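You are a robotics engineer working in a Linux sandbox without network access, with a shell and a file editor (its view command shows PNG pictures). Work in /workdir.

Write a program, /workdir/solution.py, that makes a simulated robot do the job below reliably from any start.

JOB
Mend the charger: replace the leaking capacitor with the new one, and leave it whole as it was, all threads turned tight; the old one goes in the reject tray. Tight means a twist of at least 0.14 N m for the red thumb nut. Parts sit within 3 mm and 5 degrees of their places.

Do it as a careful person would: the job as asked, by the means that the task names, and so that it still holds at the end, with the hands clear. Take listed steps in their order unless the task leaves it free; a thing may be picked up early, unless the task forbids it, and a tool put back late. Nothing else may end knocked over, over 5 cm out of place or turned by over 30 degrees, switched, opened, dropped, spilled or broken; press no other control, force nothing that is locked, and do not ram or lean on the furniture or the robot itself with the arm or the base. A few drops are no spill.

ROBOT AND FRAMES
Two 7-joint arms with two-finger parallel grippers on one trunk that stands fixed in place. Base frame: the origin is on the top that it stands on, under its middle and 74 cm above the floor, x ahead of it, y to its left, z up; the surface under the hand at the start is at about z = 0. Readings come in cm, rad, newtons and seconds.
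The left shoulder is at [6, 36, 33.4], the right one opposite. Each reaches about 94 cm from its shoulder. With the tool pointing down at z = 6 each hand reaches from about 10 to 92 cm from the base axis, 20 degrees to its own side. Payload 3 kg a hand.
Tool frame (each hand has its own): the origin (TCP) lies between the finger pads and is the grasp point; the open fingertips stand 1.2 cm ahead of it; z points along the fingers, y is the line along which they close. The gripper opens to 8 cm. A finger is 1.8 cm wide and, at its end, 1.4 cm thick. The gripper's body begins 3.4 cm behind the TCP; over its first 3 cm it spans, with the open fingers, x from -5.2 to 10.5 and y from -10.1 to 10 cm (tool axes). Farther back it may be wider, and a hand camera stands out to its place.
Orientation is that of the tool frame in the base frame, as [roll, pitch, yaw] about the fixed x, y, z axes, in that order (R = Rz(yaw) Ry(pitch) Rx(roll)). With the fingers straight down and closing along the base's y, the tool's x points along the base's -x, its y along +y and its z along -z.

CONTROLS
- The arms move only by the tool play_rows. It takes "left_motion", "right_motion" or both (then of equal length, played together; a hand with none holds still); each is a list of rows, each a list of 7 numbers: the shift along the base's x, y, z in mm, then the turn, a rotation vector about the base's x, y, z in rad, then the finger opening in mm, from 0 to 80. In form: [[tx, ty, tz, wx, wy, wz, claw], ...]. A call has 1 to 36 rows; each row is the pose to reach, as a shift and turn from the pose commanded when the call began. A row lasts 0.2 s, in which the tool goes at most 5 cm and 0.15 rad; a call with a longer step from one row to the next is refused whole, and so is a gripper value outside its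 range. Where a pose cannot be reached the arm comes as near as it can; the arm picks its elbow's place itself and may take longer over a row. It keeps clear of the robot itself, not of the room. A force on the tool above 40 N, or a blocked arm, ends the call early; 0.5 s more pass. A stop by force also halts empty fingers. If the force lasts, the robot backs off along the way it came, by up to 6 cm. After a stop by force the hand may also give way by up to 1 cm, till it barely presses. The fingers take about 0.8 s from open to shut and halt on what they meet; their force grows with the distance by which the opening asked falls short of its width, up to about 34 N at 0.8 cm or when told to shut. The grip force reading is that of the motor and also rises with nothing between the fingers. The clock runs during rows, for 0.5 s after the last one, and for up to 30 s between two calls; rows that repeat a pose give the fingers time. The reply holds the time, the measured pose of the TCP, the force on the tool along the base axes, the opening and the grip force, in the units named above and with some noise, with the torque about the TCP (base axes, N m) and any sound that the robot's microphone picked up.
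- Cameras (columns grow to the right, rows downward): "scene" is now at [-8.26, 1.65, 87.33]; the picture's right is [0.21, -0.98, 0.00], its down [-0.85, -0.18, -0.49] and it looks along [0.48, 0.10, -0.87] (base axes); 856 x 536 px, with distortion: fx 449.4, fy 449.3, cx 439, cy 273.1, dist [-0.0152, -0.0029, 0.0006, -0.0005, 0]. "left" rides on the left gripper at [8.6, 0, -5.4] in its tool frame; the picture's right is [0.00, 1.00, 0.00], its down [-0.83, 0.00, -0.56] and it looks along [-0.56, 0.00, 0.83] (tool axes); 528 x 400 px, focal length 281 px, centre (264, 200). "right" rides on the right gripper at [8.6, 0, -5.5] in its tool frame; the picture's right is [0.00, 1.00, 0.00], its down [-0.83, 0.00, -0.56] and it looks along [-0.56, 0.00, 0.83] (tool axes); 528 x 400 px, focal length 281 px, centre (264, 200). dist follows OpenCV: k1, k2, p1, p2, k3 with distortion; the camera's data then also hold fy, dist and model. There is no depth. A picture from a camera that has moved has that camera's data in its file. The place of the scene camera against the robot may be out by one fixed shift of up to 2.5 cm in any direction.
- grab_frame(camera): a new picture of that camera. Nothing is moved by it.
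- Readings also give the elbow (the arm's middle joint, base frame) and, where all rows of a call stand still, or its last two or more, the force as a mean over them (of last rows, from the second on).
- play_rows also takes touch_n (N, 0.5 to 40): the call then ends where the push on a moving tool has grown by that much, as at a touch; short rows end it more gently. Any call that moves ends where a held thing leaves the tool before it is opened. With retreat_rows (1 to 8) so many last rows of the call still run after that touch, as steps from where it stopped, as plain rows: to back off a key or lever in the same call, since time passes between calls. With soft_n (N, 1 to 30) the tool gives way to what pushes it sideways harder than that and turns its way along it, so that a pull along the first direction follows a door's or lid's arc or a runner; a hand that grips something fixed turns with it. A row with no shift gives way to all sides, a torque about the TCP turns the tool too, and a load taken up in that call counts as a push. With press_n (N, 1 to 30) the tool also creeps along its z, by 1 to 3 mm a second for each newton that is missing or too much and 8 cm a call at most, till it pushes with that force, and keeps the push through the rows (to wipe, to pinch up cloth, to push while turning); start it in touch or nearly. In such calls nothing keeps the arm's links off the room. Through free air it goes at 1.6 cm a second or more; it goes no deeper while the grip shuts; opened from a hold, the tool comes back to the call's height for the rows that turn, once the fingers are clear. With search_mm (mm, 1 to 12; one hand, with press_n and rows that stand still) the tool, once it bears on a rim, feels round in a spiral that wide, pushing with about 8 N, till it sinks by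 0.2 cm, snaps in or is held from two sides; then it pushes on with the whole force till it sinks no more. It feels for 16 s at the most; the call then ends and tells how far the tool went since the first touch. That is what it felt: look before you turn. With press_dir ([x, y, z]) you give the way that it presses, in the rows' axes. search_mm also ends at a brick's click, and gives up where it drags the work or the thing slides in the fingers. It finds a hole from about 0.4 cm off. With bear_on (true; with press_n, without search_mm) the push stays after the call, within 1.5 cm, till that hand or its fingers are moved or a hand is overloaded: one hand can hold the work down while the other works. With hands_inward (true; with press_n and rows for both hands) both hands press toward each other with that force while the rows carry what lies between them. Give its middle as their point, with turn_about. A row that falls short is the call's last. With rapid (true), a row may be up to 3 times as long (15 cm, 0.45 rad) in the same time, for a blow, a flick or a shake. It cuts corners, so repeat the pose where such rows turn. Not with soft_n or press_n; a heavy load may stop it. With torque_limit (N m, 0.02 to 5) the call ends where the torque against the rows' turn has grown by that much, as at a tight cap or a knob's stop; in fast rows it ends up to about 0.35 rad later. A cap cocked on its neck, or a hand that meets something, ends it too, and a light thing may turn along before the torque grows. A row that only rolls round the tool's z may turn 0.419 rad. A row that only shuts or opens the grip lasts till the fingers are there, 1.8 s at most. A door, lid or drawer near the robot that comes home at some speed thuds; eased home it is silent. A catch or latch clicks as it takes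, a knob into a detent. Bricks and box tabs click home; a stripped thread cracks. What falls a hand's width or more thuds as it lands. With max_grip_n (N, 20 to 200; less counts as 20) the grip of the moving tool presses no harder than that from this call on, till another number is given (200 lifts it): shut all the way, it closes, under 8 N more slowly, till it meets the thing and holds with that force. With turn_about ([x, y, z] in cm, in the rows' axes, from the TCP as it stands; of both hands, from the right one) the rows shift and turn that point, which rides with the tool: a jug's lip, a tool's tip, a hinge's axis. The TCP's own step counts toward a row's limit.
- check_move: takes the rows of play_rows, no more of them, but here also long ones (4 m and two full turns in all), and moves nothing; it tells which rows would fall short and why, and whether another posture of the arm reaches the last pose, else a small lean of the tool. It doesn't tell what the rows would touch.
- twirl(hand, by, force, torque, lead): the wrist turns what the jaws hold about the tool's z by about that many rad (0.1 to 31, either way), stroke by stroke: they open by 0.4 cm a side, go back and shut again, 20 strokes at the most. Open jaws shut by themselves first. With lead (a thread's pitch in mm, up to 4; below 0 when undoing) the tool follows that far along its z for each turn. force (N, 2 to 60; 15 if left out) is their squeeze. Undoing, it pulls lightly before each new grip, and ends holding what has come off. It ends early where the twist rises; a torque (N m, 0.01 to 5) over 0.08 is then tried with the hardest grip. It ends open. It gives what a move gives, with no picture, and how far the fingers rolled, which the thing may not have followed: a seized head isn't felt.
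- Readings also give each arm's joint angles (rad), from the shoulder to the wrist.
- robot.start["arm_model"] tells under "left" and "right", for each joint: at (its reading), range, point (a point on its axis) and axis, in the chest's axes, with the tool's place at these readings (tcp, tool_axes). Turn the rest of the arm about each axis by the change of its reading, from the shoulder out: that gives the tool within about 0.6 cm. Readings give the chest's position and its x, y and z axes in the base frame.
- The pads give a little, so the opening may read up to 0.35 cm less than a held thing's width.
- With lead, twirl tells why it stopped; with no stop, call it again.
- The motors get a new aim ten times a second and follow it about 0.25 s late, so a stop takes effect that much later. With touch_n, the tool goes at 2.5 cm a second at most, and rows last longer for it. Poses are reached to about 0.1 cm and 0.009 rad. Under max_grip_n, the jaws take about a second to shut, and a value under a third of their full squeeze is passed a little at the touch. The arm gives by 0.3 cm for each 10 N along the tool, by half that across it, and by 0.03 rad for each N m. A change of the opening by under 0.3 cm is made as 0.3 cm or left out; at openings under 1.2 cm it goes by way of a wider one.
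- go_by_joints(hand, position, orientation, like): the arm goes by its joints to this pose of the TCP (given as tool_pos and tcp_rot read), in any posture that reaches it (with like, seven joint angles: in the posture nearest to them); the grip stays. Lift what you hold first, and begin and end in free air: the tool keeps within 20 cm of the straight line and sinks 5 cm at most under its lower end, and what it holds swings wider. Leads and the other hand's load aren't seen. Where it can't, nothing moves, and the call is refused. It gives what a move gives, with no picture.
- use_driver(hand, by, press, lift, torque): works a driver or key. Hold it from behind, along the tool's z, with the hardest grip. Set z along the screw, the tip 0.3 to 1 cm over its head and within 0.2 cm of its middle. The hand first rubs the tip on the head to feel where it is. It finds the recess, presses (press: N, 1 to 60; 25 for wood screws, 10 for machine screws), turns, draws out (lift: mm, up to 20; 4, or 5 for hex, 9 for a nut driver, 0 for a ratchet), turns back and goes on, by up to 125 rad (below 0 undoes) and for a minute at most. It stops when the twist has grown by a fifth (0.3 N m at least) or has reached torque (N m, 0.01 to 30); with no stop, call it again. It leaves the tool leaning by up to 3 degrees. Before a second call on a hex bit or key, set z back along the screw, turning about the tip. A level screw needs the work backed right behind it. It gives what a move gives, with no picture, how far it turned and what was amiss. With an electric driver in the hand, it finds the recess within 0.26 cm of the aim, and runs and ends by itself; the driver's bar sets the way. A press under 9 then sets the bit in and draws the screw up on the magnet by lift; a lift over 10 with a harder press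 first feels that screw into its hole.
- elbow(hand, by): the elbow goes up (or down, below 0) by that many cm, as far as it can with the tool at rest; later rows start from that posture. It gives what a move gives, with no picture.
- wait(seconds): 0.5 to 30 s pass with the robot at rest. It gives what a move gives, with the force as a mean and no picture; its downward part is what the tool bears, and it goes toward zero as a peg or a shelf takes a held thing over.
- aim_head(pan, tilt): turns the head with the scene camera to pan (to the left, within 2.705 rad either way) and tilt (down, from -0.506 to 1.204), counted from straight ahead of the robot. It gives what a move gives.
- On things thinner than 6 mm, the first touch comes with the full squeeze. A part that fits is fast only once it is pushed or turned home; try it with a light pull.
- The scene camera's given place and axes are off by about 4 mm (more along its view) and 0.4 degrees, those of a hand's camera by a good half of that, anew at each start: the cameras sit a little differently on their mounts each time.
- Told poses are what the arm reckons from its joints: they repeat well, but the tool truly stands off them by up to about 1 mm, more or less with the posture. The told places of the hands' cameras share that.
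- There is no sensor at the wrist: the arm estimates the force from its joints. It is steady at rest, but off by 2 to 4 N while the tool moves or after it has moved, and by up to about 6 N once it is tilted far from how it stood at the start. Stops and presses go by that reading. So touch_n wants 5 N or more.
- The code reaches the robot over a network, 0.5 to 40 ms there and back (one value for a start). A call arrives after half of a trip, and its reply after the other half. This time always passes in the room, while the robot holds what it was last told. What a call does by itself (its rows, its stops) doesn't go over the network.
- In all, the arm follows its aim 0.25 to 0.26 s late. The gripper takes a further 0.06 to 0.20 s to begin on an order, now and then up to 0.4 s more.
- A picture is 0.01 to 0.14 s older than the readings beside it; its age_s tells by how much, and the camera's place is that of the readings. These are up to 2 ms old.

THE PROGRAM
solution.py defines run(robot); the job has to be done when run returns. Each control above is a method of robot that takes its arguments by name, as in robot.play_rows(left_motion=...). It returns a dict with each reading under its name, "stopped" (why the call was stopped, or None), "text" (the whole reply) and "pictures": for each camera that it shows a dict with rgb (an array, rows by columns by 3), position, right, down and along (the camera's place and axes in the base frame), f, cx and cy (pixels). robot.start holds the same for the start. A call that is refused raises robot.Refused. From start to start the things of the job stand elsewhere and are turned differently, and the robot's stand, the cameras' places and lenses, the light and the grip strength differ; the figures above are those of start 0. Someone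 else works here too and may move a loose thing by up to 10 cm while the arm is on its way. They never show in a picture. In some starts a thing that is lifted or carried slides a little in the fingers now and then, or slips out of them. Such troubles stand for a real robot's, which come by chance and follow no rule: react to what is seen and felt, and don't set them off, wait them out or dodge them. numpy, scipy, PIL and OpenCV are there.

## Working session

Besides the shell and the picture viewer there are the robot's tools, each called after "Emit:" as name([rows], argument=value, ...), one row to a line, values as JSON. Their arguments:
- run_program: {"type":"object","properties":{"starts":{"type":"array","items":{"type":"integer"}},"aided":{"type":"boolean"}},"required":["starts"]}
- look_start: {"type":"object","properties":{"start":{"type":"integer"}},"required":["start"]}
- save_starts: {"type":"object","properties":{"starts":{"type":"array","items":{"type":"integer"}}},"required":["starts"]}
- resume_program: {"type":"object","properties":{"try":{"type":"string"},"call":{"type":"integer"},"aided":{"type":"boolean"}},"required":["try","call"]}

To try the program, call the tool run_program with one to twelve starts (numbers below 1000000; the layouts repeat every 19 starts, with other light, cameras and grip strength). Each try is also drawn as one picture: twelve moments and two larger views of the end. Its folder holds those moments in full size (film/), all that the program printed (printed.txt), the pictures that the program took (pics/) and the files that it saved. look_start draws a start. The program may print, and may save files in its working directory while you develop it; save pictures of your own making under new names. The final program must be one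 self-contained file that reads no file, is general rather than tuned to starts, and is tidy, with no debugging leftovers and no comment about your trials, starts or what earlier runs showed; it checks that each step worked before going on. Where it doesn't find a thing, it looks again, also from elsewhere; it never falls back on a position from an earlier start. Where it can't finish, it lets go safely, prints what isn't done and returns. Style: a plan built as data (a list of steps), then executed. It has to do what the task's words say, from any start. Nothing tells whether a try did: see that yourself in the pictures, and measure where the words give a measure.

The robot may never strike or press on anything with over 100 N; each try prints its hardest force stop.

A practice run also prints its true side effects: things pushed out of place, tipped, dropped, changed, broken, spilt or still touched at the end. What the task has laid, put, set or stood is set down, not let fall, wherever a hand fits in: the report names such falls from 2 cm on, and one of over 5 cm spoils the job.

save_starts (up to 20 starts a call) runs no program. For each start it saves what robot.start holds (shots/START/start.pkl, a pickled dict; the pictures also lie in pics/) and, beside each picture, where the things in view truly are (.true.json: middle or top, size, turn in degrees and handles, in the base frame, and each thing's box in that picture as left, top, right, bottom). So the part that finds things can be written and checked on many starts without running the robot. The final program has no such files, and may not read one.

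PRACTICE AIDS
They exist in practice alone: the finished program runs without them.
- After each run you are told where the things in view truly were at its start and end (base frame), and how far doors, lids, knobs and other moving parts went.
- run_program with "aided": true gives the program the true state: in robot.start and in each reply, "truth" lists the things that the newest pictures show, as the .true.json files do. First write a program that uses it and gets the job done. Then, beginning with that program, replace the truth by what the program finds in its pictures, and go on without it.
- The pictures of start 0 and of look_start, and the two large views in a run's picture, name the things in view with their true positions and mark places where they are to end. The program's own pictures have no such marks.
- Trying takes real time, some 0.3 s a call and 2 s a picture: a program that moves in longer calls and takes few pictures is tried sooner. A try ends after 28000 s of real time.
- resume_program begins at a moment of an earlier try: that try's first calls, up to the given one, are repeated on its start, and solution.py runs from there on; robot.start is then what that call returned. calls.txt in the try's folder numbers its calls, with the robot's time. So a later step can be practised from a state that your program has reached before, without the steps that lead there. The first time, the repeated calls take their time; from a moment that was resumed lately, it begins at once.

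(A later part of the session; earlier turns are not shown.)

View /tmp/m.png

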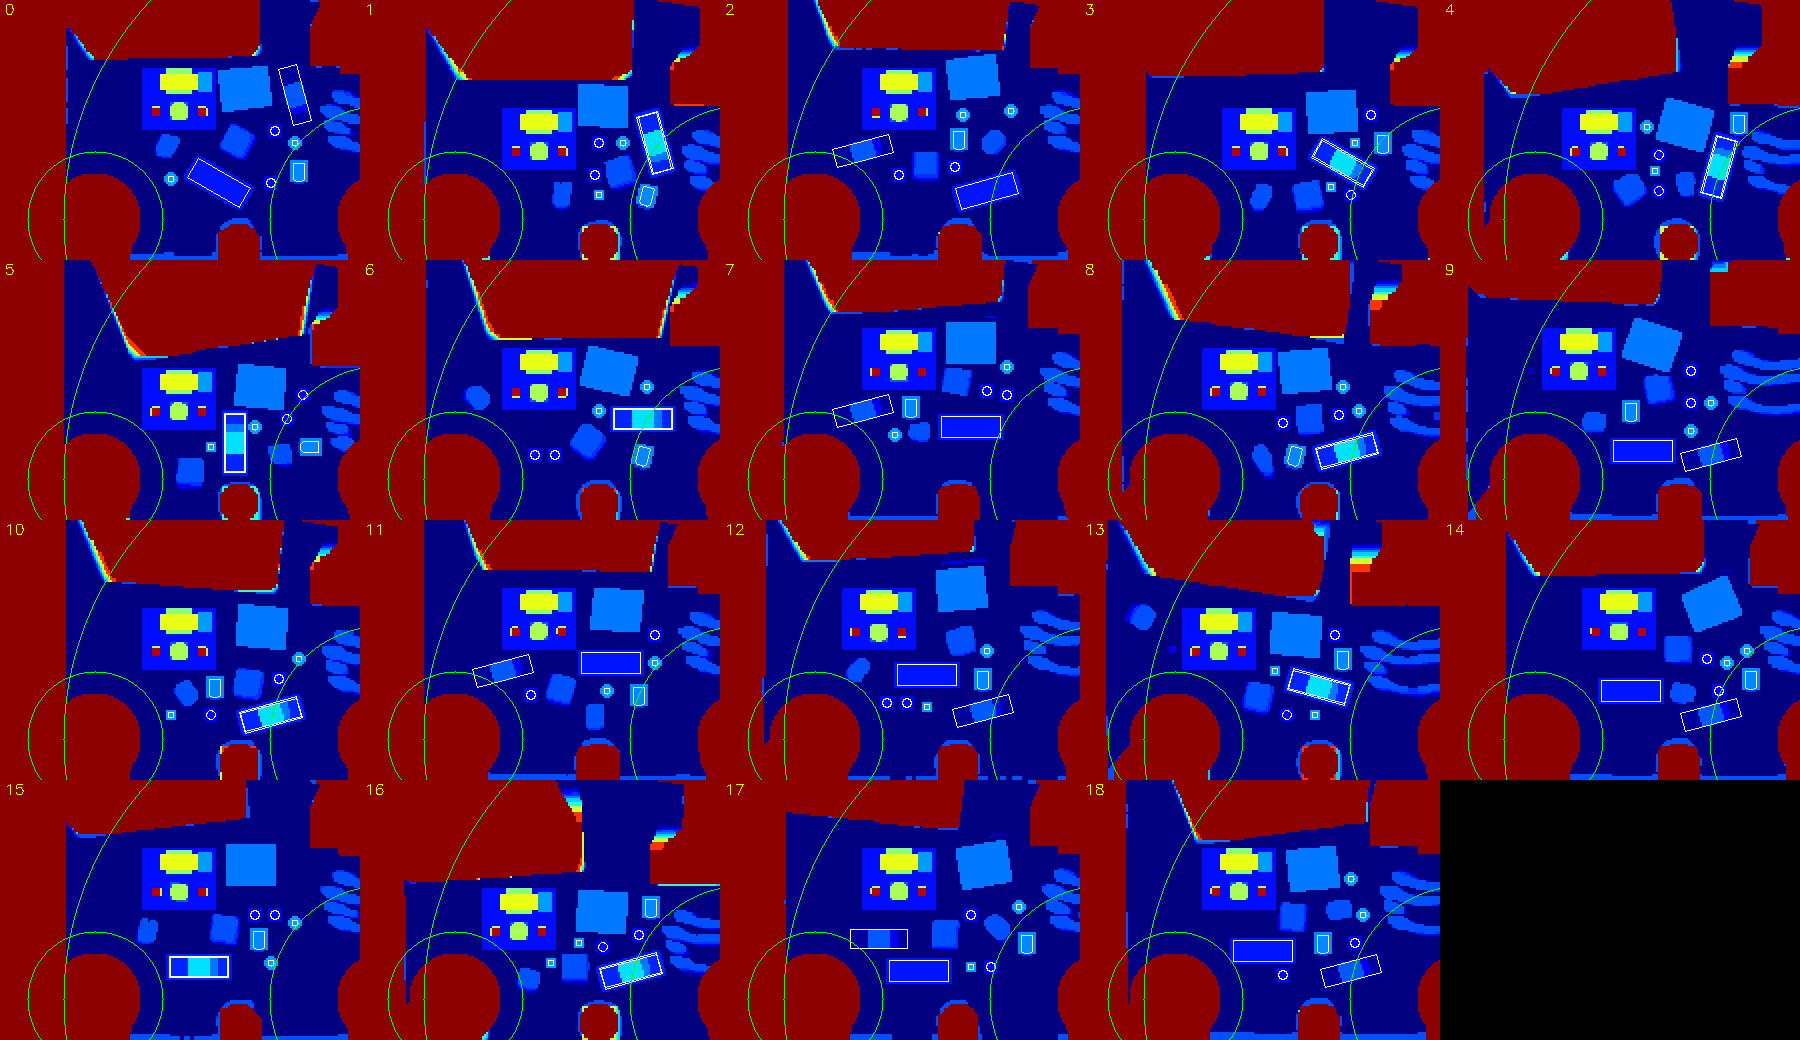

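```bash
cd /workdir && wc -l src/*.py && cat build.sh
```

```text
  102 src/a_head.py
  254 src/b_arm.py
  217 src/c_view.py
  219 src/d_parts.py
  217 src/e_find.py
   89 src/e_grasp.py
  571 src/f_work.py
   52 src/g_plan.py
 1721 total
#!/bin/bash
# build.sh -> clean solution; build.sh x.py ... -> with dev hook and extra files
cd /workdir
if [ $# = 0 ]; then cat src/*.py > solution.py; else (cat src/*.py dev/hook.py; for f in "$@"; do cat dev/$f; done) > solution.py; fi
python3 -m py_compile solution.py
```

```bash
cd /workdir && cat src/a_head.py src/b_arm.py
```

```text
"""Mend the charger: swap the leaking capacitor for the new one and close it up again.

The right hand does the work. The left hand takes the new capacitor off the bench and passes
it over end first, so that the right hand holds it upright. Everything is found with the hand
cameras, by fitting the outlines of the parts to the pictures.

Lengths are in cm and angles in rad. A pose is a 4 x 4 matrix in the base frame.
"""
import copy
import heapq
import itertools
import math
from collections import namedtuple
from dataclasses import dataclass

import cv2
import numpy as np
from scipy.ndimage import map_coordinates
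from scipy.optimize import least_squares
from scipy.spatial.transform import Rotation


class Trouble(Exception):
    """Something did not work; the step may be tried again."""


class Astray(Trouble):
    """A thing is out of sight or out of reach."""


# ---------------------------------------------------------------- poses

deg = math.radians
UPRIGHT = np.eye(4)
FLIP = np.diag([-1.0, 1.0, -1.0, 1.0])


def shift(x=0.0, y=0.0, z=0.0):
    pose = np.eye(4)
    pose[:3, 3] = x, y, z
    return pose


def turn(x=0.0, y=0.0, z=0.0):
    """The turn by a rotation vector."""
    pose = np.eye(4)
    pose[:3, :3] = Rotation.from_rotvec([x, y, z]).as_matrix()
    return pose


def nudge(step):
    """The pose of a shift (first three numbers) and a turn (last three)."""
    return shift(*step[:3]) @ turn(*step[3:])


def inverse(pose):
    return np.linalg.inv(pose)


def place_of(pose):
    return pose[:3, 3].copy()


def turn_of(pose):
    return Rotation.from_matrix(pose[:3, :3]).as_rotvec()


def yaw_of(pose):
    return math.atan2(pose[1, 0], pose[0, 0])


def tilt_of(pose):
    return math.acos(np.clip(pose[2, 2], -1, 1))


def carry(pose, points):
    return np.asarray(points, float) @ pose[:3, :3].T + pose[:3, 3]


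def level(x, y, z, yaw):
    return shift(x, y, z) @ turn(z=yaw)


def at_height(pose, z):
    return shift(z=z - pose[2, 3]) @ pose


def raised(pose, by):
    return shift(z=by) @ pose


def apart(a, b):
    """Distance and angle between two poses."""
    return np.linalg.norm(a[:3, 3] - b[:3, 3]), np.linalg.norm(turn_of(a @ inverse(b)))


def unit(vector):
    return vector / np.maximum(np.linalg.norm(vector, axis=-1, keepdims=True), 1e-9)


def wrap(angle, period=2 * math.pi):
    return (angle + period / 2) % period - period / 2


# ---------------------------------------------------------------- arms

TRAVEL = 18.0       # height of the tool at which whatever it carries clears the charger
RESTING = 29.0      # height of the tool at rest
NEAREST = 28.5      # how near to its own shoulder a hand works well
ROLL = 2.15         # how far its last joint may stand from the middle
SQUEEZE = 0.9       # how far under a part's width the fingers are sent to hold it
PLAY = 1.5          # how much wider than a part they stand on the way to it
HUB = (26.0, 2.0)   # a place over which either hand has room to turn and to rise


class Station:
    """The robot and its newest readings."""

    def __init__(self, robot):
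        self.robot, self.readings = robot, robot.start

    def call(self, control, **arguments):
        try:
            reply = getattr(self.robot, control)(**arguments)
        except self.robot.Refused as refusal:
            raise Trouble(f"{control} was refused: {refusal}") from refusal
        self.readings = {**self.readings, **reply}
        return reply


class Arm:
    """One arm with its gripper and its camera."""

    def __init__(self, station, side, travel, front, way_out, stretch):
        model = station.readings["arm_model"][side]
        self.station, self.side = station, side
        self.travel = travel        # the height at which it crosses the bench
        self.front = front          # a bearing along which it has room to stretch
        self.way_out = way_out      # the bearings by which it swings to its place of rest
        self.shoulder = np.add(model["point"][0], station.readings["chest position"])
        self.outward = math.copysign(1.0, self.shoulder[1])
        self.rest = self.tucked(way_out[-1], RESTING) @ shift(-stretch)
        self.roll_middle = np.mean(model["range"][6])
        self.opening = min(8.0, self.gap)
        self.mount = np.zeros(6)    # how the camera truly sits against its told place
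        self.white = None           # the mat's colour as this camera sees it
        self.load = None            # the part in the fingers

    def read(self, name):
        return np.array(self.station.readings[f"{self.side}_{name}"], float)

    @property
    def pose(self):
        pose = shift(*self.read("tool_pos"))
        pose[:3, :3] = Rotation.from_euler("xyz", self.read("tcp_rot")).as_matrix()
        return pose

    @property
    def gap(self):
        return float(self.read("finger_gap"))

    def look(self):
        picture = self.station.call("grab_frame", camera=self.side)["pictures"][self.side]
        if self.white is None:
            self.white = mat_colour(picture["rgb"])
        return View(picture, self)

    def reach_to(self, pose):
        """The level line from the shoulder to the wrist of a tool pose."""
        return (carry(pose, [0, 0, -21]) - self.shoulder)[:2]

    def bearing(self, pose):
        return math.atan2(*self.reach_to(pose)[::-1])

    def roll_at(self, pose):
        """The last joint's angle from its middle, with the tool pointing down at this pose."""
        return wrap(self.bearing(pose) - yaw_of(pose @ FLIP) + self.outward * self.roll_middle)

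    def rolled(self, pose, roll):
        """A downward pose, turned so that the last joint stands this far from its middle."""
        return pose @ turn(z=roll - self.roll_at(pose))

    def strain(self, pose):
        """How far a downward pose lies outside the range in which the arm moves freely."""
        own = np.linalg.norm(self.reach_to(pose))
        other = math.dist(pose[:2, 3], self.shoulder[:2] * [1, -1])
        return np.maximum([NEAREST - own, own - 68, 17 - other, 10 * (abs(self.roll_at(pose)) - ROLL)], 0).sum()

    def tucked(self, bearing, height):
        """The pose near the shoulder in which the arm points along a bearing."""
        return level(*self.shoulder[:2], height, bearing) @ shift(NEAREST + 7) @ FLIP

    def path(self, goals, stride):
        """Poses for rows through the goals, rolling the way that the wrist has room."""
        start, poses = self.pose, []
        roll = -self.outward * (self.read("joint angles")[6] - self.roll_middle)
        for goal in goals:
            axis = np.cross(start[:3, 2], goal[:3, 2])
            lean = math.atan2(np.linalg.norm(axis), start[:3, 2] @ goal[:3, 2])
            leaning = unit(axis) * lean
            twist = yaw_of(inverse(turn(*leaning) @ start) @ goal)
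            roll += self.bearing(goal) - self.bearing(start)
            twist = wrap(roll + twist) - roll
            roll += twist
            way = place_of(goal) - place_of(start)
            count = math.ceil(max(np.linalg.norm(way) / stride, (lean + abs(twist)) / 0.14, 1))
            for part in np.r_[np.arange(1, count + 1) / count, 1.0]:
                pose = turn(*(leaning * part)) @ start @ turn(z=twist * part)
                pose[:3, 3] = place_of(start) + way * part
                poses.append(pose)
            start = goal
        return poses

    def rows(self, origin, poses):
        """The rows that lead through the poses; their turns count on past half a circle."""
        rows, last = [], np.zeros(3)
        for pose in poses:
            turned = turn_of(pose @ inverse(origin))
            last = min((turned, turned - 2 * math.pi * unit(turned)), key=lambda way: np.linalg.norm(way - last))
            rows.append([float(v) for v in (*10 * (place_of(pose) - place_of(origin)), *last, 10 * self.opening)])
        return rows

    def play(self, rows, **options):
        reply = self.station.call("play_rows", **{f"{self.side}_motion": rows}, **options)
        if self.has_lost_load():
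            raise Trouble(f"the {self.load.name} slipped out of the fingers")
        return reply

    def stand(self, **options):
        """Play rows that stand still."""
        return self.play(self.rows(UPRIGHT, [UPRIGHT] * 2), **options)

    def has_lost_load(self):
        return self.load is not None and self.gap < self.opening + 0.35

    def move(self, *goals, stride=3.5, touch=None):
        """Go through the goals in straight lines. With touch, tell whether something was met."""
        origin, poses = self.pose, self.path(goals, stride)
        options = {"touch_n": touch} if touch else {}
        for first in range(0, len(poses), 36):
            batch = poses[first:first + 36]
            reply = self.play(self.rows(origin, batch), **options)
            if reply["stopped"] and touch:
                return True
            if reply["stopped"]:
                raise Trouble(f"the {self.side} hand was stopped: {reply['stopped']}")
            distance, angle = apart(self.pose, batch[-1])
            if "out of reach" in reply["text"] and (distance > 0.5 or angle > 0.05):
                raise Trouble(f"the {self.side} hand cannot reach {place_of(batch[-1]).round()}")
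            origin = batch[-1]
        return False

    def route(self, start, goal):
        """The way up, across and down to a goal, bending round the arm's own shoulder."""
        height = max(self.travel, goal[2, 3])
        ends = [[at_height(pose, height)] if pose[2, 3] < height - 0.5 else [] for pose in (start, goal)]
        line = np.linspace(place_of(start), place_of(goal), 30)[:, :2] - self.shoulder[:2]
        x, y = line[np.linalg.norm(line, axis=1).argmin()]
        bends = []
        if math.hypot(x, y) < min(NEAREST, *np.linalg.norm(line[[0, -1]], axis=1)) - 1:
            first, last = self.bearing(start), self.bearing(goal)
            bearings = np.linspace(first, last, 2 + math.ceil(abs(last - first) / deg(45)))
            bends = [self.tucked(bearing, height) for bearing in bearings[1:-1]]
        return (*ends[0], *bends, *ends[1], goal)

    def open_route(self, goal):
        """A route that the arm can follow to a goal, if need be by way of the hub; None if there is none."""
        start = self.pose
        inward, outward = (shift(*HUB - pose[:2, 3]) @ at_height(pose, max(self.travel, z))
                           for pose, z in ((start, 0), (goal, goal[2, 3])))
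        for route in (self.route(start, goal), (*self.route(start, inward), outward, *self.route(outward, goal))):
            poses = self.path(route, 3.5)
            picked = np.linspace(0, len(poses) - 1, min(len(poses), 36)).round().astype(int)
            rows = self.rows(start, [poses[i] for i in picked])
            if "fall short" not in self.station.call("check_move", **{f"{self.side}_motion": rows})["text"]:
                return route
        return None

    def can_reach(self, goal):
        return self.open_route(goal) is not None

    def fly(self, goal):
        """Go to a goal over the top of everything, with the elbow up."""
        along, elbow = unit(self.reach_to(self.pose)), self.read("elbow") - self.shoulder
        if abs(along[0] * elbow[1] - along[1] * elbow[0]) > 8:
            self.station.call("elbow", hand=self.side, by=30)
        self.move(*self.open_route(goal) or self.route(self.pose, goal))

    def go_by_joints(self, pose, bearing, bends):
        """Go to a pose in the arm's plain posture, with its shoulder, elbow and wrist bent about so."""
        shoulder, elbow, wrist = bends
        self.station.call("go_by_joints", hand=self.side, position=place_of(pose).tolist(),
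                          orientation=Rotation.from_matrix(pose[:3, :3]).as_euler("xyz").tolist(),
                          like=[-self.outward * bearing, shoulder, 0, elbow, 0, wrist, 0])

    def swing(self, bearings):
        """Turn about the shoulder from bearing to bearing."""
        for bearing in bearings:
            self.go_by_joints(self.tucked(bearing, RESTING), bearing, (-0.6, 2.7, 1.0))

    def untwist(self):
        """Roll the upper arm back if it has rolled over; it has room for that while it stands upright."""
        if abs(self.read("joint angles")[2]) > 1.5:
            pose = level(*self.shoulder[:2], 37, self.front) @ shift(52) @ FLIP
            self.fly(pose)
            self.go_by_joints(pose, self.front, (-0.15, 2.1, 1.15))

    def is_resting(self):
        return apart(self.pose, self.rest)[0] < 2

    def retire(self):
        """Go to the place of rest, with the hand and the elbow out of the other arm's way."""
        if not self.is_resting():
            self.untwist()
            self.fly(self.tucked(self.way_out[0], RESTING))
            self.swing(self.way_out)
            self.move(self.rest)

    def wake(self):
        """Get ready to move over the bench."""
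        if self.is_resting():
            self.move(self.tucked(self.way_out[-1], RESTING))
            self.swing(self.way_out[-2::-1])
        self.untwist()

    def settle(self, goal):
        """Go to a goal nearby and take up what the joints' friction leaves of the move."""
        for _ in range(3):
            self.move(goal, stride=1.5)
            distance, angle = apart(self.pose, goal)
            if distance < 0.07 and angle < 0.008:
                return

    def grip(self, opening):
        """Set the opening and tell the gap that results."""
        self.opening = opening
        self.stand()
        return self.gap

    def twirl(self, by, **options):
        reply = self.station.call("twirl", hand=self.side, by=by, **options)
        self.opening = self.gap - (SQUEEZE if "still held" in reply["text"] else 0.0)
        return reply

    def wring(self):
        """Turn on with the hardest grip, so far that the fingers slip; tell the twist that this took."""
        def twists(*steps):
            for step in steps:
                self.move(self.pose @ turn(z=step))
                yield self.read("torque")[2]

        opening, idle = self.opening, np.mean([*twists(*[-0.12] * 6, 0.04, 0.04)])
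        self.grip(0.0)
        loaded = np.convolve([*twists(*[0.08] * 16)], np.ones(3) / 3, "valid").max()
        self.grip(opening)
        return loaded - idle
```

```bash
cd /workdir && cat src/c_view.py src/d_parts.py
```

```text
# ---------------------------------------------------------------- pictures

# Hue (degrees), saturation and lightness of each material, in log colour ratios against the mat.
COLOURS = {
    "mat": ((-165, -118), (0.14, 0.40), (-1.5, 1.0)),
    "green": ((-165, -115), (0.45, 9.0), (-2.0, 1.0)),
    "red": ((-18, 20), (0.40, 9.0), (-2.5, 1.5)),
    "orange": ((-50, -16), (0.45, 9.0), (-1.8, 1.5)),
    "brown": ((-90, -28), (0.22, 9.0), (-2.5, 0.3)),
    "beige": ((-115, -30), (0.05, 0.35), (-1.8, 1.5)),
    "steel blue": ((130, 175), (0.15, 0.65), (-2.0, 1.0)),
    "blue": ((95, 148), (0.28, 9.0), (-2.4, 1.0)),
    "grey": ((-180, 180), (0.0, 0.10), (-0.9, 1.0)),
    "white": ((-180, 180), (0.0, 0.22), (0.05, 3.0)),
}
CONTRASTS = {"darker": -1, "lighter": 1}
MAT_TINT = np.array([-0.19, -0.15])


def tints(rgb):
    """Log red and log blue over green, and log brightness."""
    smooth = cv2.GaussianBlur(rgb.astype(np.float32), (0, 0), 1.0) + 4
    return np.log(np.dstack([smooth[..., 0] / smooth[..., 1], smooth[..., 2] / smooth[..., 1],
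                             smooth.mean(axis=2)]))


def mat_colour(rgb):
    """The commonest greenish colour in a picture, which serves as the white balance."""
    values = tints(rgb).reshape(-1, 3)
    values = values[(values[:, 0] + values[:, 1] < -0.18) & (values[:, 2] > 3.2)]
    centre = np.median(values, axis=0)
    for radius in (0.15, 0.08, 0.05):
        centre = np.median(values[np.linalg.norm(values[:, :2] - centre[:2], axis=1) < radius], axis=0)
    return centre


def hull_of(pixels):
    return cv2.convexHull(pixels.astype(np.float32), returnPoints=False)[:, 0]


class View:
    """A picture of a hand camera, with the pose that it was taken from."""

    def __init__(self, picture, arm):
        self.arm, self.tool, self.gap = arm, arm.pose, arm.gap
        self.rgb = picture["rgb"]
        self.smooth = cv2.GaussianBlur(self.rgb.astype(np.float32), (0, 0), 0.7)
        self.focal, self.centre = picture["f"], np.array([picture["cx"], picture["cy"]]) - 0.5
        self.told = shift(*picture["position"])
        axes = np.array([picture[name] for name in ("right", "down", "along")]).T
        self.told[:3, :3] = Rotation.from_matrix(axes).as_matrix()
        self.masks = {}
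        self.hidden = self.cover([carry(self.tool, finger) for finger in fingers(self.gap)])

    def ignoring(self, solids, margin=7):
        """This view without the pixels that some solids cover."""
        view = copy.copy(self)
        grown = cv2.dilate(self.cover(solids).view(np.uint8), np.ones((2 * margin + 1,) * 2, np.uint8))
        view.hidden = self.hidden | (grown > 0)
        return view

    @property
    def camera(self):
        return self.told @ nudge(self.arm.mount)

    def project(self, points, camera=None):
        """Pixels of points in the base frame; those behind the camera land far outside."""
        local = carry(inverse(self.camera if camera is None else camera), points)
        return self.centre + self.focal * local[..., :2] / np.maximum(local[..., 2:], 0.01)

    def at_level(self, pixel, z):
        """The point at height z that a pixel shows."""
        camera = self.camera
        ray = camera[:3, :3] @ np.r_[(pixel - self.centre) / self.focal, 1.0]
        return place_of(camera) + ray * (z - camera[2, 3]) / min(ray[2], -1e-3)

    def cover(self, solids):
        """The mask of the pixels that these convex solids cover."""
        mask = np.zeros(self.rgb.shape[:2], np.uint8)
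        for corners in solids:
            pixels = np.clip(self.project(corners), -5000, 5000)
            cv2.fillConvexPoly(mask, (8 * pixels[hull_of(pixels)]).round().astype(np.int32), 1, shift=3)
        return mask > 0

    def mask(self, colour):
        """The pixels of a material."""
        if not self.masks:
            tint = tints(self.rgb) - self.arm.white
            red, blue = tint[..., 0] + MAT_TINT[0], tint[..., 1] + MAT_TINT[1]
            values = np.degrees(np.arctan2(blue, red)), np.hypot(red, blue), tint[..., 2]
            for name, ranges in COLOURS.items():
                self.masks[name] = np.all([(low <= value) & (value <= high)
                                           for value, (low, high) in zip(values, ranges)], axis=0)
        return self.masks[colour]

    def read(self, mask, pixels, beyond=False):
        """A mask's values at the pixels."""
        return map_coordinates(mask.view(np.uint8), [pixels[..., 1], pixels[..., 0]], order=0,
                               cval=beyond) > 0

    def bare_mat(self):
        """The pixels that lie well within a wide stretch of mat."""
        mask = cv2.erode((self.mask("mat") & ~self.hidden).view(np.uint8), np.ones((5, 5), np.uint8))
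        _, labels, stats, _ = cv2.connectedComponentsWithStats(mask)
        return (mask > 0) & (stats[labels, cv2.CC_STAT_AREA] > 2500)

    def edges(self, pixels, normals, inside, outside, reach):
        """How far along each normal the one material gives way to the other; NaN where it does not."""
        steps = np.arange(-reach - 3, reach + 3.1, 0.5)
        line = pixels[:, None] + steps[None, :, None] * normals[:, None]
        colour = cv2.remap(self.smooth, line.astype(np.float32), None, cv2.INTER_CUBIC)
        slope = np.linalg.norm(np.gradient(colour, 0.5, axis=1), axis=2)
        if inside == "any":
            fits = slope[:, 6:-6] > 2
        elif inside in CONTRASTS:
            fits = CONTRASTS[inside] * (colour[:, 3:-9, 0] - colour[:, 9:-3, 0]) > 8
        else:
            within = self.read(self.mask(inside), line)
            beyond = self.read(self.mask(outside), line) if outside else ~within
            fits = (within[:, :-12] | within[:, 2:-10]) & (beyond[:, 12:] | beyond[:, 10:-2])
        fits &= ~self.read(self.hidden, line[:, 8:-4], beyond=True)
        before, peak, after = slope[:, 5:-7], slope[:, 6:-6], slope[:, 7:-5]
        merit = peak * fits * (peak >= before) * (peak > after) / (1 + (steps[6:-6] / reach) ** 2)
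        best = np.arange(len(pixels)), merit.argmax(axis=1)
        bend = np.minimum(before[best] + after[best] - 2 * peak[best], -1e-6)
        offset = steps[6:-6][best[1]] + 0.25 * (before[best] - after[best]) / bend
        return np.where(merit[best] > 1.0, offset, np.nan)


# ---------------------------------------------------------------- fitting outlines

Patch = namedtuple("Patch", "corners colour around", defaults=(None, None))


def outline(view, patches, pose):
    """For each patch, points on its visible outline (part frame), their pixels and outward normals.

    Patches are convex and listed from the bottom up. A flat one shows only from above, or from
    below if it lies under the part's foot.
    """
    eye = carry(inverse(pose), place_of(view.camera))
    shown = [patch for patch in patches if np.ptp(patch.corners[:, 2]) > 0 or eye[2] / patch.corners[0, 2] > 1]
    if eye[2] < 0:
        shown.reverse()
    rims = []
    for patch in shown:
        pixels = np.clip(view.project(carry(pose, patch.corners)), -5000, 5000)
        order = hull_of(pixels)
        rims.append((patch.corners[np.r_[order, order[0]]], pixels[np.r_[order, order[0]]]))
    for index, (patch, (corners, rim)) in enumerate(zip(shown, rims)):
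        sides = np.diff(rim, axis=0)
        run = np.r_[0, np.cumsum(np.linalg.norm(sides, axis=1))]
        along = np.interp(np.arange(1.0, run[-1], 3.0), run, np.arange(len(run)))
        side, part = along.astype(int), (along % 1)[:, None]
        points = corners[side] * (1 - part) + corners[side + 1] * part
        pixels = view.project(carry(pose, points))
        normals = unit(sides[side] @ [[0, -1], [1, 0]])
        keep = ~view.read(view.hidden, pixels + normals, beyond=True)
        for other, (_, cover) in enumerate(rims):
            if other > index or (other < index and shown[other].colour == patch.colour):
                edge = np.diff(cover, axis=0) @ [[0, -1], [1, 0]]
                probe = pixels + 2 * normals
                keep &= (probe @ edge.T > (cover[:-1] * edge).sum(axis=1)).any(axis=1)
        if patch.colour and keep.any():
            yield patch, points[keep], pixels[keep], normals[keep]


Fit = namedtuple("Fit", "pose support merit mount", defaults=(0.0, 0.0, None))


def fit(patches, pose, views, slack, frame=None, mount_slack=(0,) * 6, reaches=(10, 5, 3, 2)):
    """Move a part so that its outlines meet the edges in the views.

    slack holds how far it may plausibly shift and turn along the axes of the frame (its own, if
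    none is given), mount_slack the same for the camera on its mount. The support is the share of
    the outline that was found in place; the merit also grows with that outline's length.
    """
    frame = pose if frame is None else frame
    scale = np.r_[slack, mount_slack].astype(float)
    free = scale > 0
    arm = views[0].arm
    mount = arm.mount

    def unpack(values):
        step = np.zeros(12)
        step[free] = values * scale[free]
        return frame @ nudge(step[:6]) @ inverse(frame) @ pose, mount + step[6:]

    def misses(values, matches):
        moved, sitting = unpack(values)
        return np.concatenate([
            ((view.project(carry(moved, points), view.told @ nudge(sitting)) - edge) * normals).sum(axis=1)
            for view, points, edge, normals in matches])

    values, support = np.zeros(free.sum()), 0.0
    for reach in reaches:
        moved, arm.mount = unpack(values)
        matches, total = [], 0
        for view in views:
            for patch, points, pixels, normals in outline(view, patches, moved):
                offsets = view.edges(pixels, normals, patch.colour, patch.around, reach)
                good = np.isfinite(offsets)
                total += len(points)
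                matches.append((view, points[good], (pixels + offsets[:, None] * normals)[good], normals[good]))
        arm.mount = mount
        if sum(len(match[1]) for match in matches) < 8:
            return Fit(pose)

        def cost(values):
            miss = misses(values, matches)
            return np.r_[miss / np.sqrt(1 + (4 * miss / reach) ** 2) / 1.5, values]
        values = least_squares(cost, values, max_nfev=12, xtol=1e-4).x
        support = (np.abs(misses(values, matches)) < 1.2).sum() / total
    moved, sitting = unpack(values)
    return Fit(moved, support, (support - 0.25) * total, sitting)


# ---------------------------------------------------------------- the parts

def box(x, y, z):
    """The corners of a box with these ranges; a single number is a half width."""
    ranges = [(-span, span) if np.isscalar(span) else span for span in (x, y, z)]
    return np.unique(np.array(list(itertools.product(*ranges)), float), axis=0)


def drum(radius, *heights, x=0.0):
    """The corners of an upright cylinder, or with one height of a disc."""
    angles = np.linspace(0, 2 * math.pi, 40, endpoint=False)
    return np.array([(x + radius * math.cos(a), radius * math.sin(a), z) for z in heights for a in angles])


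def fingers(gap):
    """The solids of both fingers in the tool frame."""
    half = gap / 2
    tip = box(1.0, (half + 0.3, half + 1.7), (-1.6, 1.3))
    link = np.vstack([box(1.1, (half + 0.6, half + 2.0), (-0.5, -0.5)),
                      box(1.8, (half + 2.0, half + 6.5), (-4.5, -4.5))])
    return [solid * [1, side, 1] for solid in (tip, link) for side in (-1, 1)]


def lattice(xs, ys, z):
    return [(x, y, z) for x in xs for y in ys]


# Points on the hand in the tool frame: the undersides of its body, motor and camera, and its wrist.
HAND_BODY = np.array(
    lattice((-2.1, -1.0, 0, 1.0, 2.1), np.linspace(-10.2, 10.2, 19), -3.2)
    + lattice((-5.3, -4.3, -3.3), (-1.7, -0.8, 0, 0.8, 1.7), -4.3)
    + lattice(np.linspace(7.4, 11.4, 5), (-1.5, -0.7, 0, 0.7, 1.5), -4.7)
    + lattice((-2.1, 2.1), np.linspace(-9, 9, 7), -9.0)
    + list(drum(4.5, -14.0, -21.0)[::4]))


def hand_points(opening):
    """Points on the whole hand, with the fingers."""
    return np.vstack([HAND_BODY] + [
        lattice((-0.9, 0, 0.9), (-opening / 2 - out, opening / 2 + out), z)
        for out, z in ((0.0, 1.2), (0.7, 1.2), (1.4, 1.2), (2.6, -1.0), (3.9, -2.2))])


# A part's frame has its origin in the middle of its foot, z up and x along its length. The
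# charger's lies on the bench under the socket, with x along the line of the studs.
STUD, STUD_TOP, SOCKET_TOP = 5.8, 11.3, 2.45


# A place where the fingers can take a part, their gap on it, and whether they close along its length.
Pinch = namedtuple("Pinch", "spot width lengthwise", defaults=(False,))


@dataclass(eq=False)
class Kind:
    """The shape of a part and how it is handled."""

    patches: list
    mark: tuple             # the colour by which it is spotted, and the patch that has it
    period: float           # the turn about z after which it looks the same; 0 if any will do
    rests: list             # the poses in which it can lie on the bench, the one for parking it first
    pinches: tuple = ()     # the first is the one for taking it off and fitting it
    is_round: bool = False  # whether it is a cylinder, with its length along z

    @property
    def grip(self):
        return self.pinches[0].spot[2]

    @property
    def width(self):
        return self.pinches[0].width


def on_its_side(radius, length):
    return shift(z=radius) @ turn(y=deg(90)) @ shift(z=-length / 2)


def round_pinches(width, heights, foot, top):
    """The pinches of a cylinder: across it at these heights, and from end to end."""
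    return *(Pinch((0, 0, z), width) for z in heights), Pinch((0, 0, (foot + top) / 2), top - foot, True)


NUT = Kind(
    [Patch(drum(0.26, -0.02), "darker"), Patch(drum(0.7, -0.01), "any"), Patch(drum(0.71, 0, 0.45), "red"),
     Patch(drum(1.08, 0.45, 1.36), "red"), Patch(drum(0.26, 1.37), "darker")],
    ("red", 3), 0, [UPRIGHT, on_its_side(1.0, 1.36), shift(z=0.6) @ turn(y=deg(57)), shift(z=1.36) @ FLIP],
    round_pinches(2.1, (1.45, 0.9), 0, 1.36), is_round=True)
GUARD = Kind(
    [Patch(box(7.4, sides, (0, 1.6)), "steel blue") for sides in ((-2.74, -2.54), (2.54, 2.74))]
    + [Patch(box(7.4, 2.74, (1.45, 1.6)), "steel blue")],
    ("steel blue", 2), math.pi, [UPRIGHT], tuple(Pinch((x, 0, 1.65), 5.45) for x in (0, -2.5, 2.5, -5, 5)))
SLEEVE = Kind(
    [Patch(drum(0.75, 0, 3.2), "beige"), Patch(drum(0.285, 3.21), "darker")],
    ("beige", 0), 0, [UPRIGHT, on_its_side(0.75, 3.2)],
    round_pinches(1.43, (2.2, 3.3, 0.5), 0, 3.2), is_round=True)
SLEEVE_IN_SHADE = [SLEEVE.patches[0]._replace(colour="any"), SLEEVE.patches[1]]
BOARD = Kind(
    [Patch(box(7.19, 2.39, (0, 0.16)), "green")]
    + [Patch(drum(0.9, 0.17, x=x), "beige", "green") for x in (-STUD, STUD)]
    + [Patch(box((-3.79, -2.97), 1.32, (0.16, 1.16)), "red"), Patch(box(2.04, 1.49, (0.16, 2.41)), "darker")],
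    ("green", 0), 2 * math.pi, [UPRIGHT], (Pinch((0, 0, 1.8), 2.95), Pinch((0, 0, 2.8), 4.08, True)))
BLADES = [Patch(box(0.4, (y - 0.06, y + 0.06), (-0.7, 0)), "lighter") for y in (-0.6, 0.6)]
BLADE_TIPS = [Patch(box(0.44, (y - 0.07, y + 0.07), (-0.7, -0.69)), "lighter") for y in (-0.6, 0.6)]
BLADE_END = BLADE_TIPS + [Patch(drum(1.45, 0.5, 3.95)), Patch(drum(1.43, 0, 0.1), "any")]
BARREL = [Patch(drum(1.445, 0, 3.92), "any")]
CAPACITOR_RESTS = [on_its_side(1.5, 4.0), UPRIGHT, shift(z=3.95) @ FLIP]
CAPACITOR_PINCHES = round_pinches(2.87, (3.6, 2.0, 0.7), -0.7, 3.92)
NEW_CAPACITOR = Kind(
    BLADES + [Patch(drum(1.46, 0, 3.92), "blue"), Patch(drum(1.0, 3.93), "lighter")],
    ("blue", 2), math.pi, CAPACITOR_RESTS, CAPACITOR_PINCHES, is_round=True)
OLD_CAPACITOR = Kind(
    [Patch(drum(1.45, 0, 3.95), "brown")],
    ("brown", 0), 0, CAPACITOR_RESTS, CAPACITOR_PINCHES, is_round=True)
TRAY = Kind([Patch(box(5.5, 4.5, (0, 2.8)), "orange", "mat")], ("orange", 0), math.pi, [UPRIGHT])
CHARGER = Kind(
    [Patch(box(8.45, (-10.14, 3.72), (0, 1.48)), "grey", "mat"),
     Patch(box(1.5, 1.5, (SOCKET_TOP, SOCKET_TOP)), "lighter"),
     Patch(box((-7.6, -5.4), (-9.2, -5.8), (1.5, 3.2))),
     Patch(box(2.4, (-9.9, -5.1), (2.5, 6.0))),
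     Patch(box(3.9, (-8.7, -6.3), (1.5, 7.17))),
     Patch(box(2.47, (-8.31, -6.64), (7.18, 7.18)), "lighter")]
    + [Patch(drum(0.45, 1.5, 6.7, x=x)) for x in (-STUD, STUD)]
    + [Patch(drum(0.25, 6.7, STUD_TOP, x=x)) for x in (-STUD, STUD)],
    ("white", 5), 2 * math.pi, [UPRIGHT])

# What the charger is made of, from the bottom up, and where each part sits on it.
STACK = {
    "old capacitor": (OLD_CAPACITOR, shift(z=SOCKET_TOP)),
    "new capacitor": (NEW_CAPACITOR, shift(z=SOCKET_TOP)),
    "board": (BOARD, shift(z=6.7)),
    "first sleeve": (SLEEVE, shift(-STUD, 0, 6.86)),
    "second sleeve": (SLEEVE, shift(STUD, 0, 6.86)),
    "guard": (GUARD, shift(z=8.6)),
    "first nut": (NUT, shift(-STUD, 0, 10.23)),
    "second nut": (NUT, shift(STUD, 0, 10.23)),
}


def solids_of(kind, pose):
    return [carry(pose, patch.corners) for patch in kind.patches]


def middle_of(kind, pose):
    corners = np.vstack(solids_of(kind, pose))
    return (corners.min(axis=0) + corners.max(axis=0)) / 2


def lowest(kind, pose):
    return np.vstack(solids_of(kind, pose))[:, 2].min()


def length_of(kind):
    """The height of a part's top above its foot."""
    return max(patch.corners[:, 2].max() for patch in kind.patches)


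def radius_of(kind):
    """How far a part that stands upright reaches out from its middle."""
    corners = np.vstack(solids_of(kind, UPRIGHT)) - middle_of(kind, UPRIGHT)
    return np.linalg.norm(corners[:, :2], axis=1).max()


def is_lying(pose):
    return abs(pose[2, 2]) < 0.7


def heading_of(kind, pose):
    """The direction on the bench in which a part's length lies, or its x if it stands on end."""
    x, y, _ = pose[:3, 2 if kind.is_round and abs(pose[2, 2]) < 0.97 else 0]
    return math.atan2(y, x)


class Part:
    """A thing of the job and what is known of where it is.

    It rides on a carrier (the charger or an arm) or else lies on the bench. offset is its pose on
    the carrier or on the bench, and None while that is not known.
    """

    def __init__(self, name, kind, seat=None):
        self.name, self.kind, self.seat = name, kind, seat
        self.carrier, self.offset = None, None
        self.parking = None     # the pose on the bench that is kept free for it
        self.last_seen = None   # its pose when it was last lost from sight or from the fingers
        self.missed = []        # the tool poses that have failed to take it, or to put it down

    @property
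    def pose(self):
        return self.offset if self.carrier is None else self.carrier.pose @ self.offset

    @property
    def solids(self):
        return solids_of(self.kind, self.pose)

    @property
    def middle(self):
        return middle_of(self.kind, self.pose)

    @property
    def is_loose(self):
        """Whether it lies by itself at a known place."""
        return self.carrier is None and self.offset is not None

    def misgiving(self, tool):
        """The cost of a tool pose for being like those that have failed."""
        return 10 * sum(np.less(apart(tool, missed), (1.5, 0.3)).all() for missed in self.missed)

    def lose(self):
        self.last_seen, self.carrier, self.offset = self.pose, None, None

    def is_found_at(self, pose):
        """Note a new pose; a guard, which looks the same from both ends, is taken to have turned little."""
        turned = self.last_seen is not None and abs(wrap(yaw_of(pose) - yaw_of(self.last_seen))) > math.pi / 2
        self.offset = pose @ turn(z=math.pi) if turned and self.kind is GUARD else pose

    def rides_on(self, carrier, pose):
        self.carrier = carrier
        self.offset = pose if carrier is None else inverse(carrier.pose) @ pose
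```

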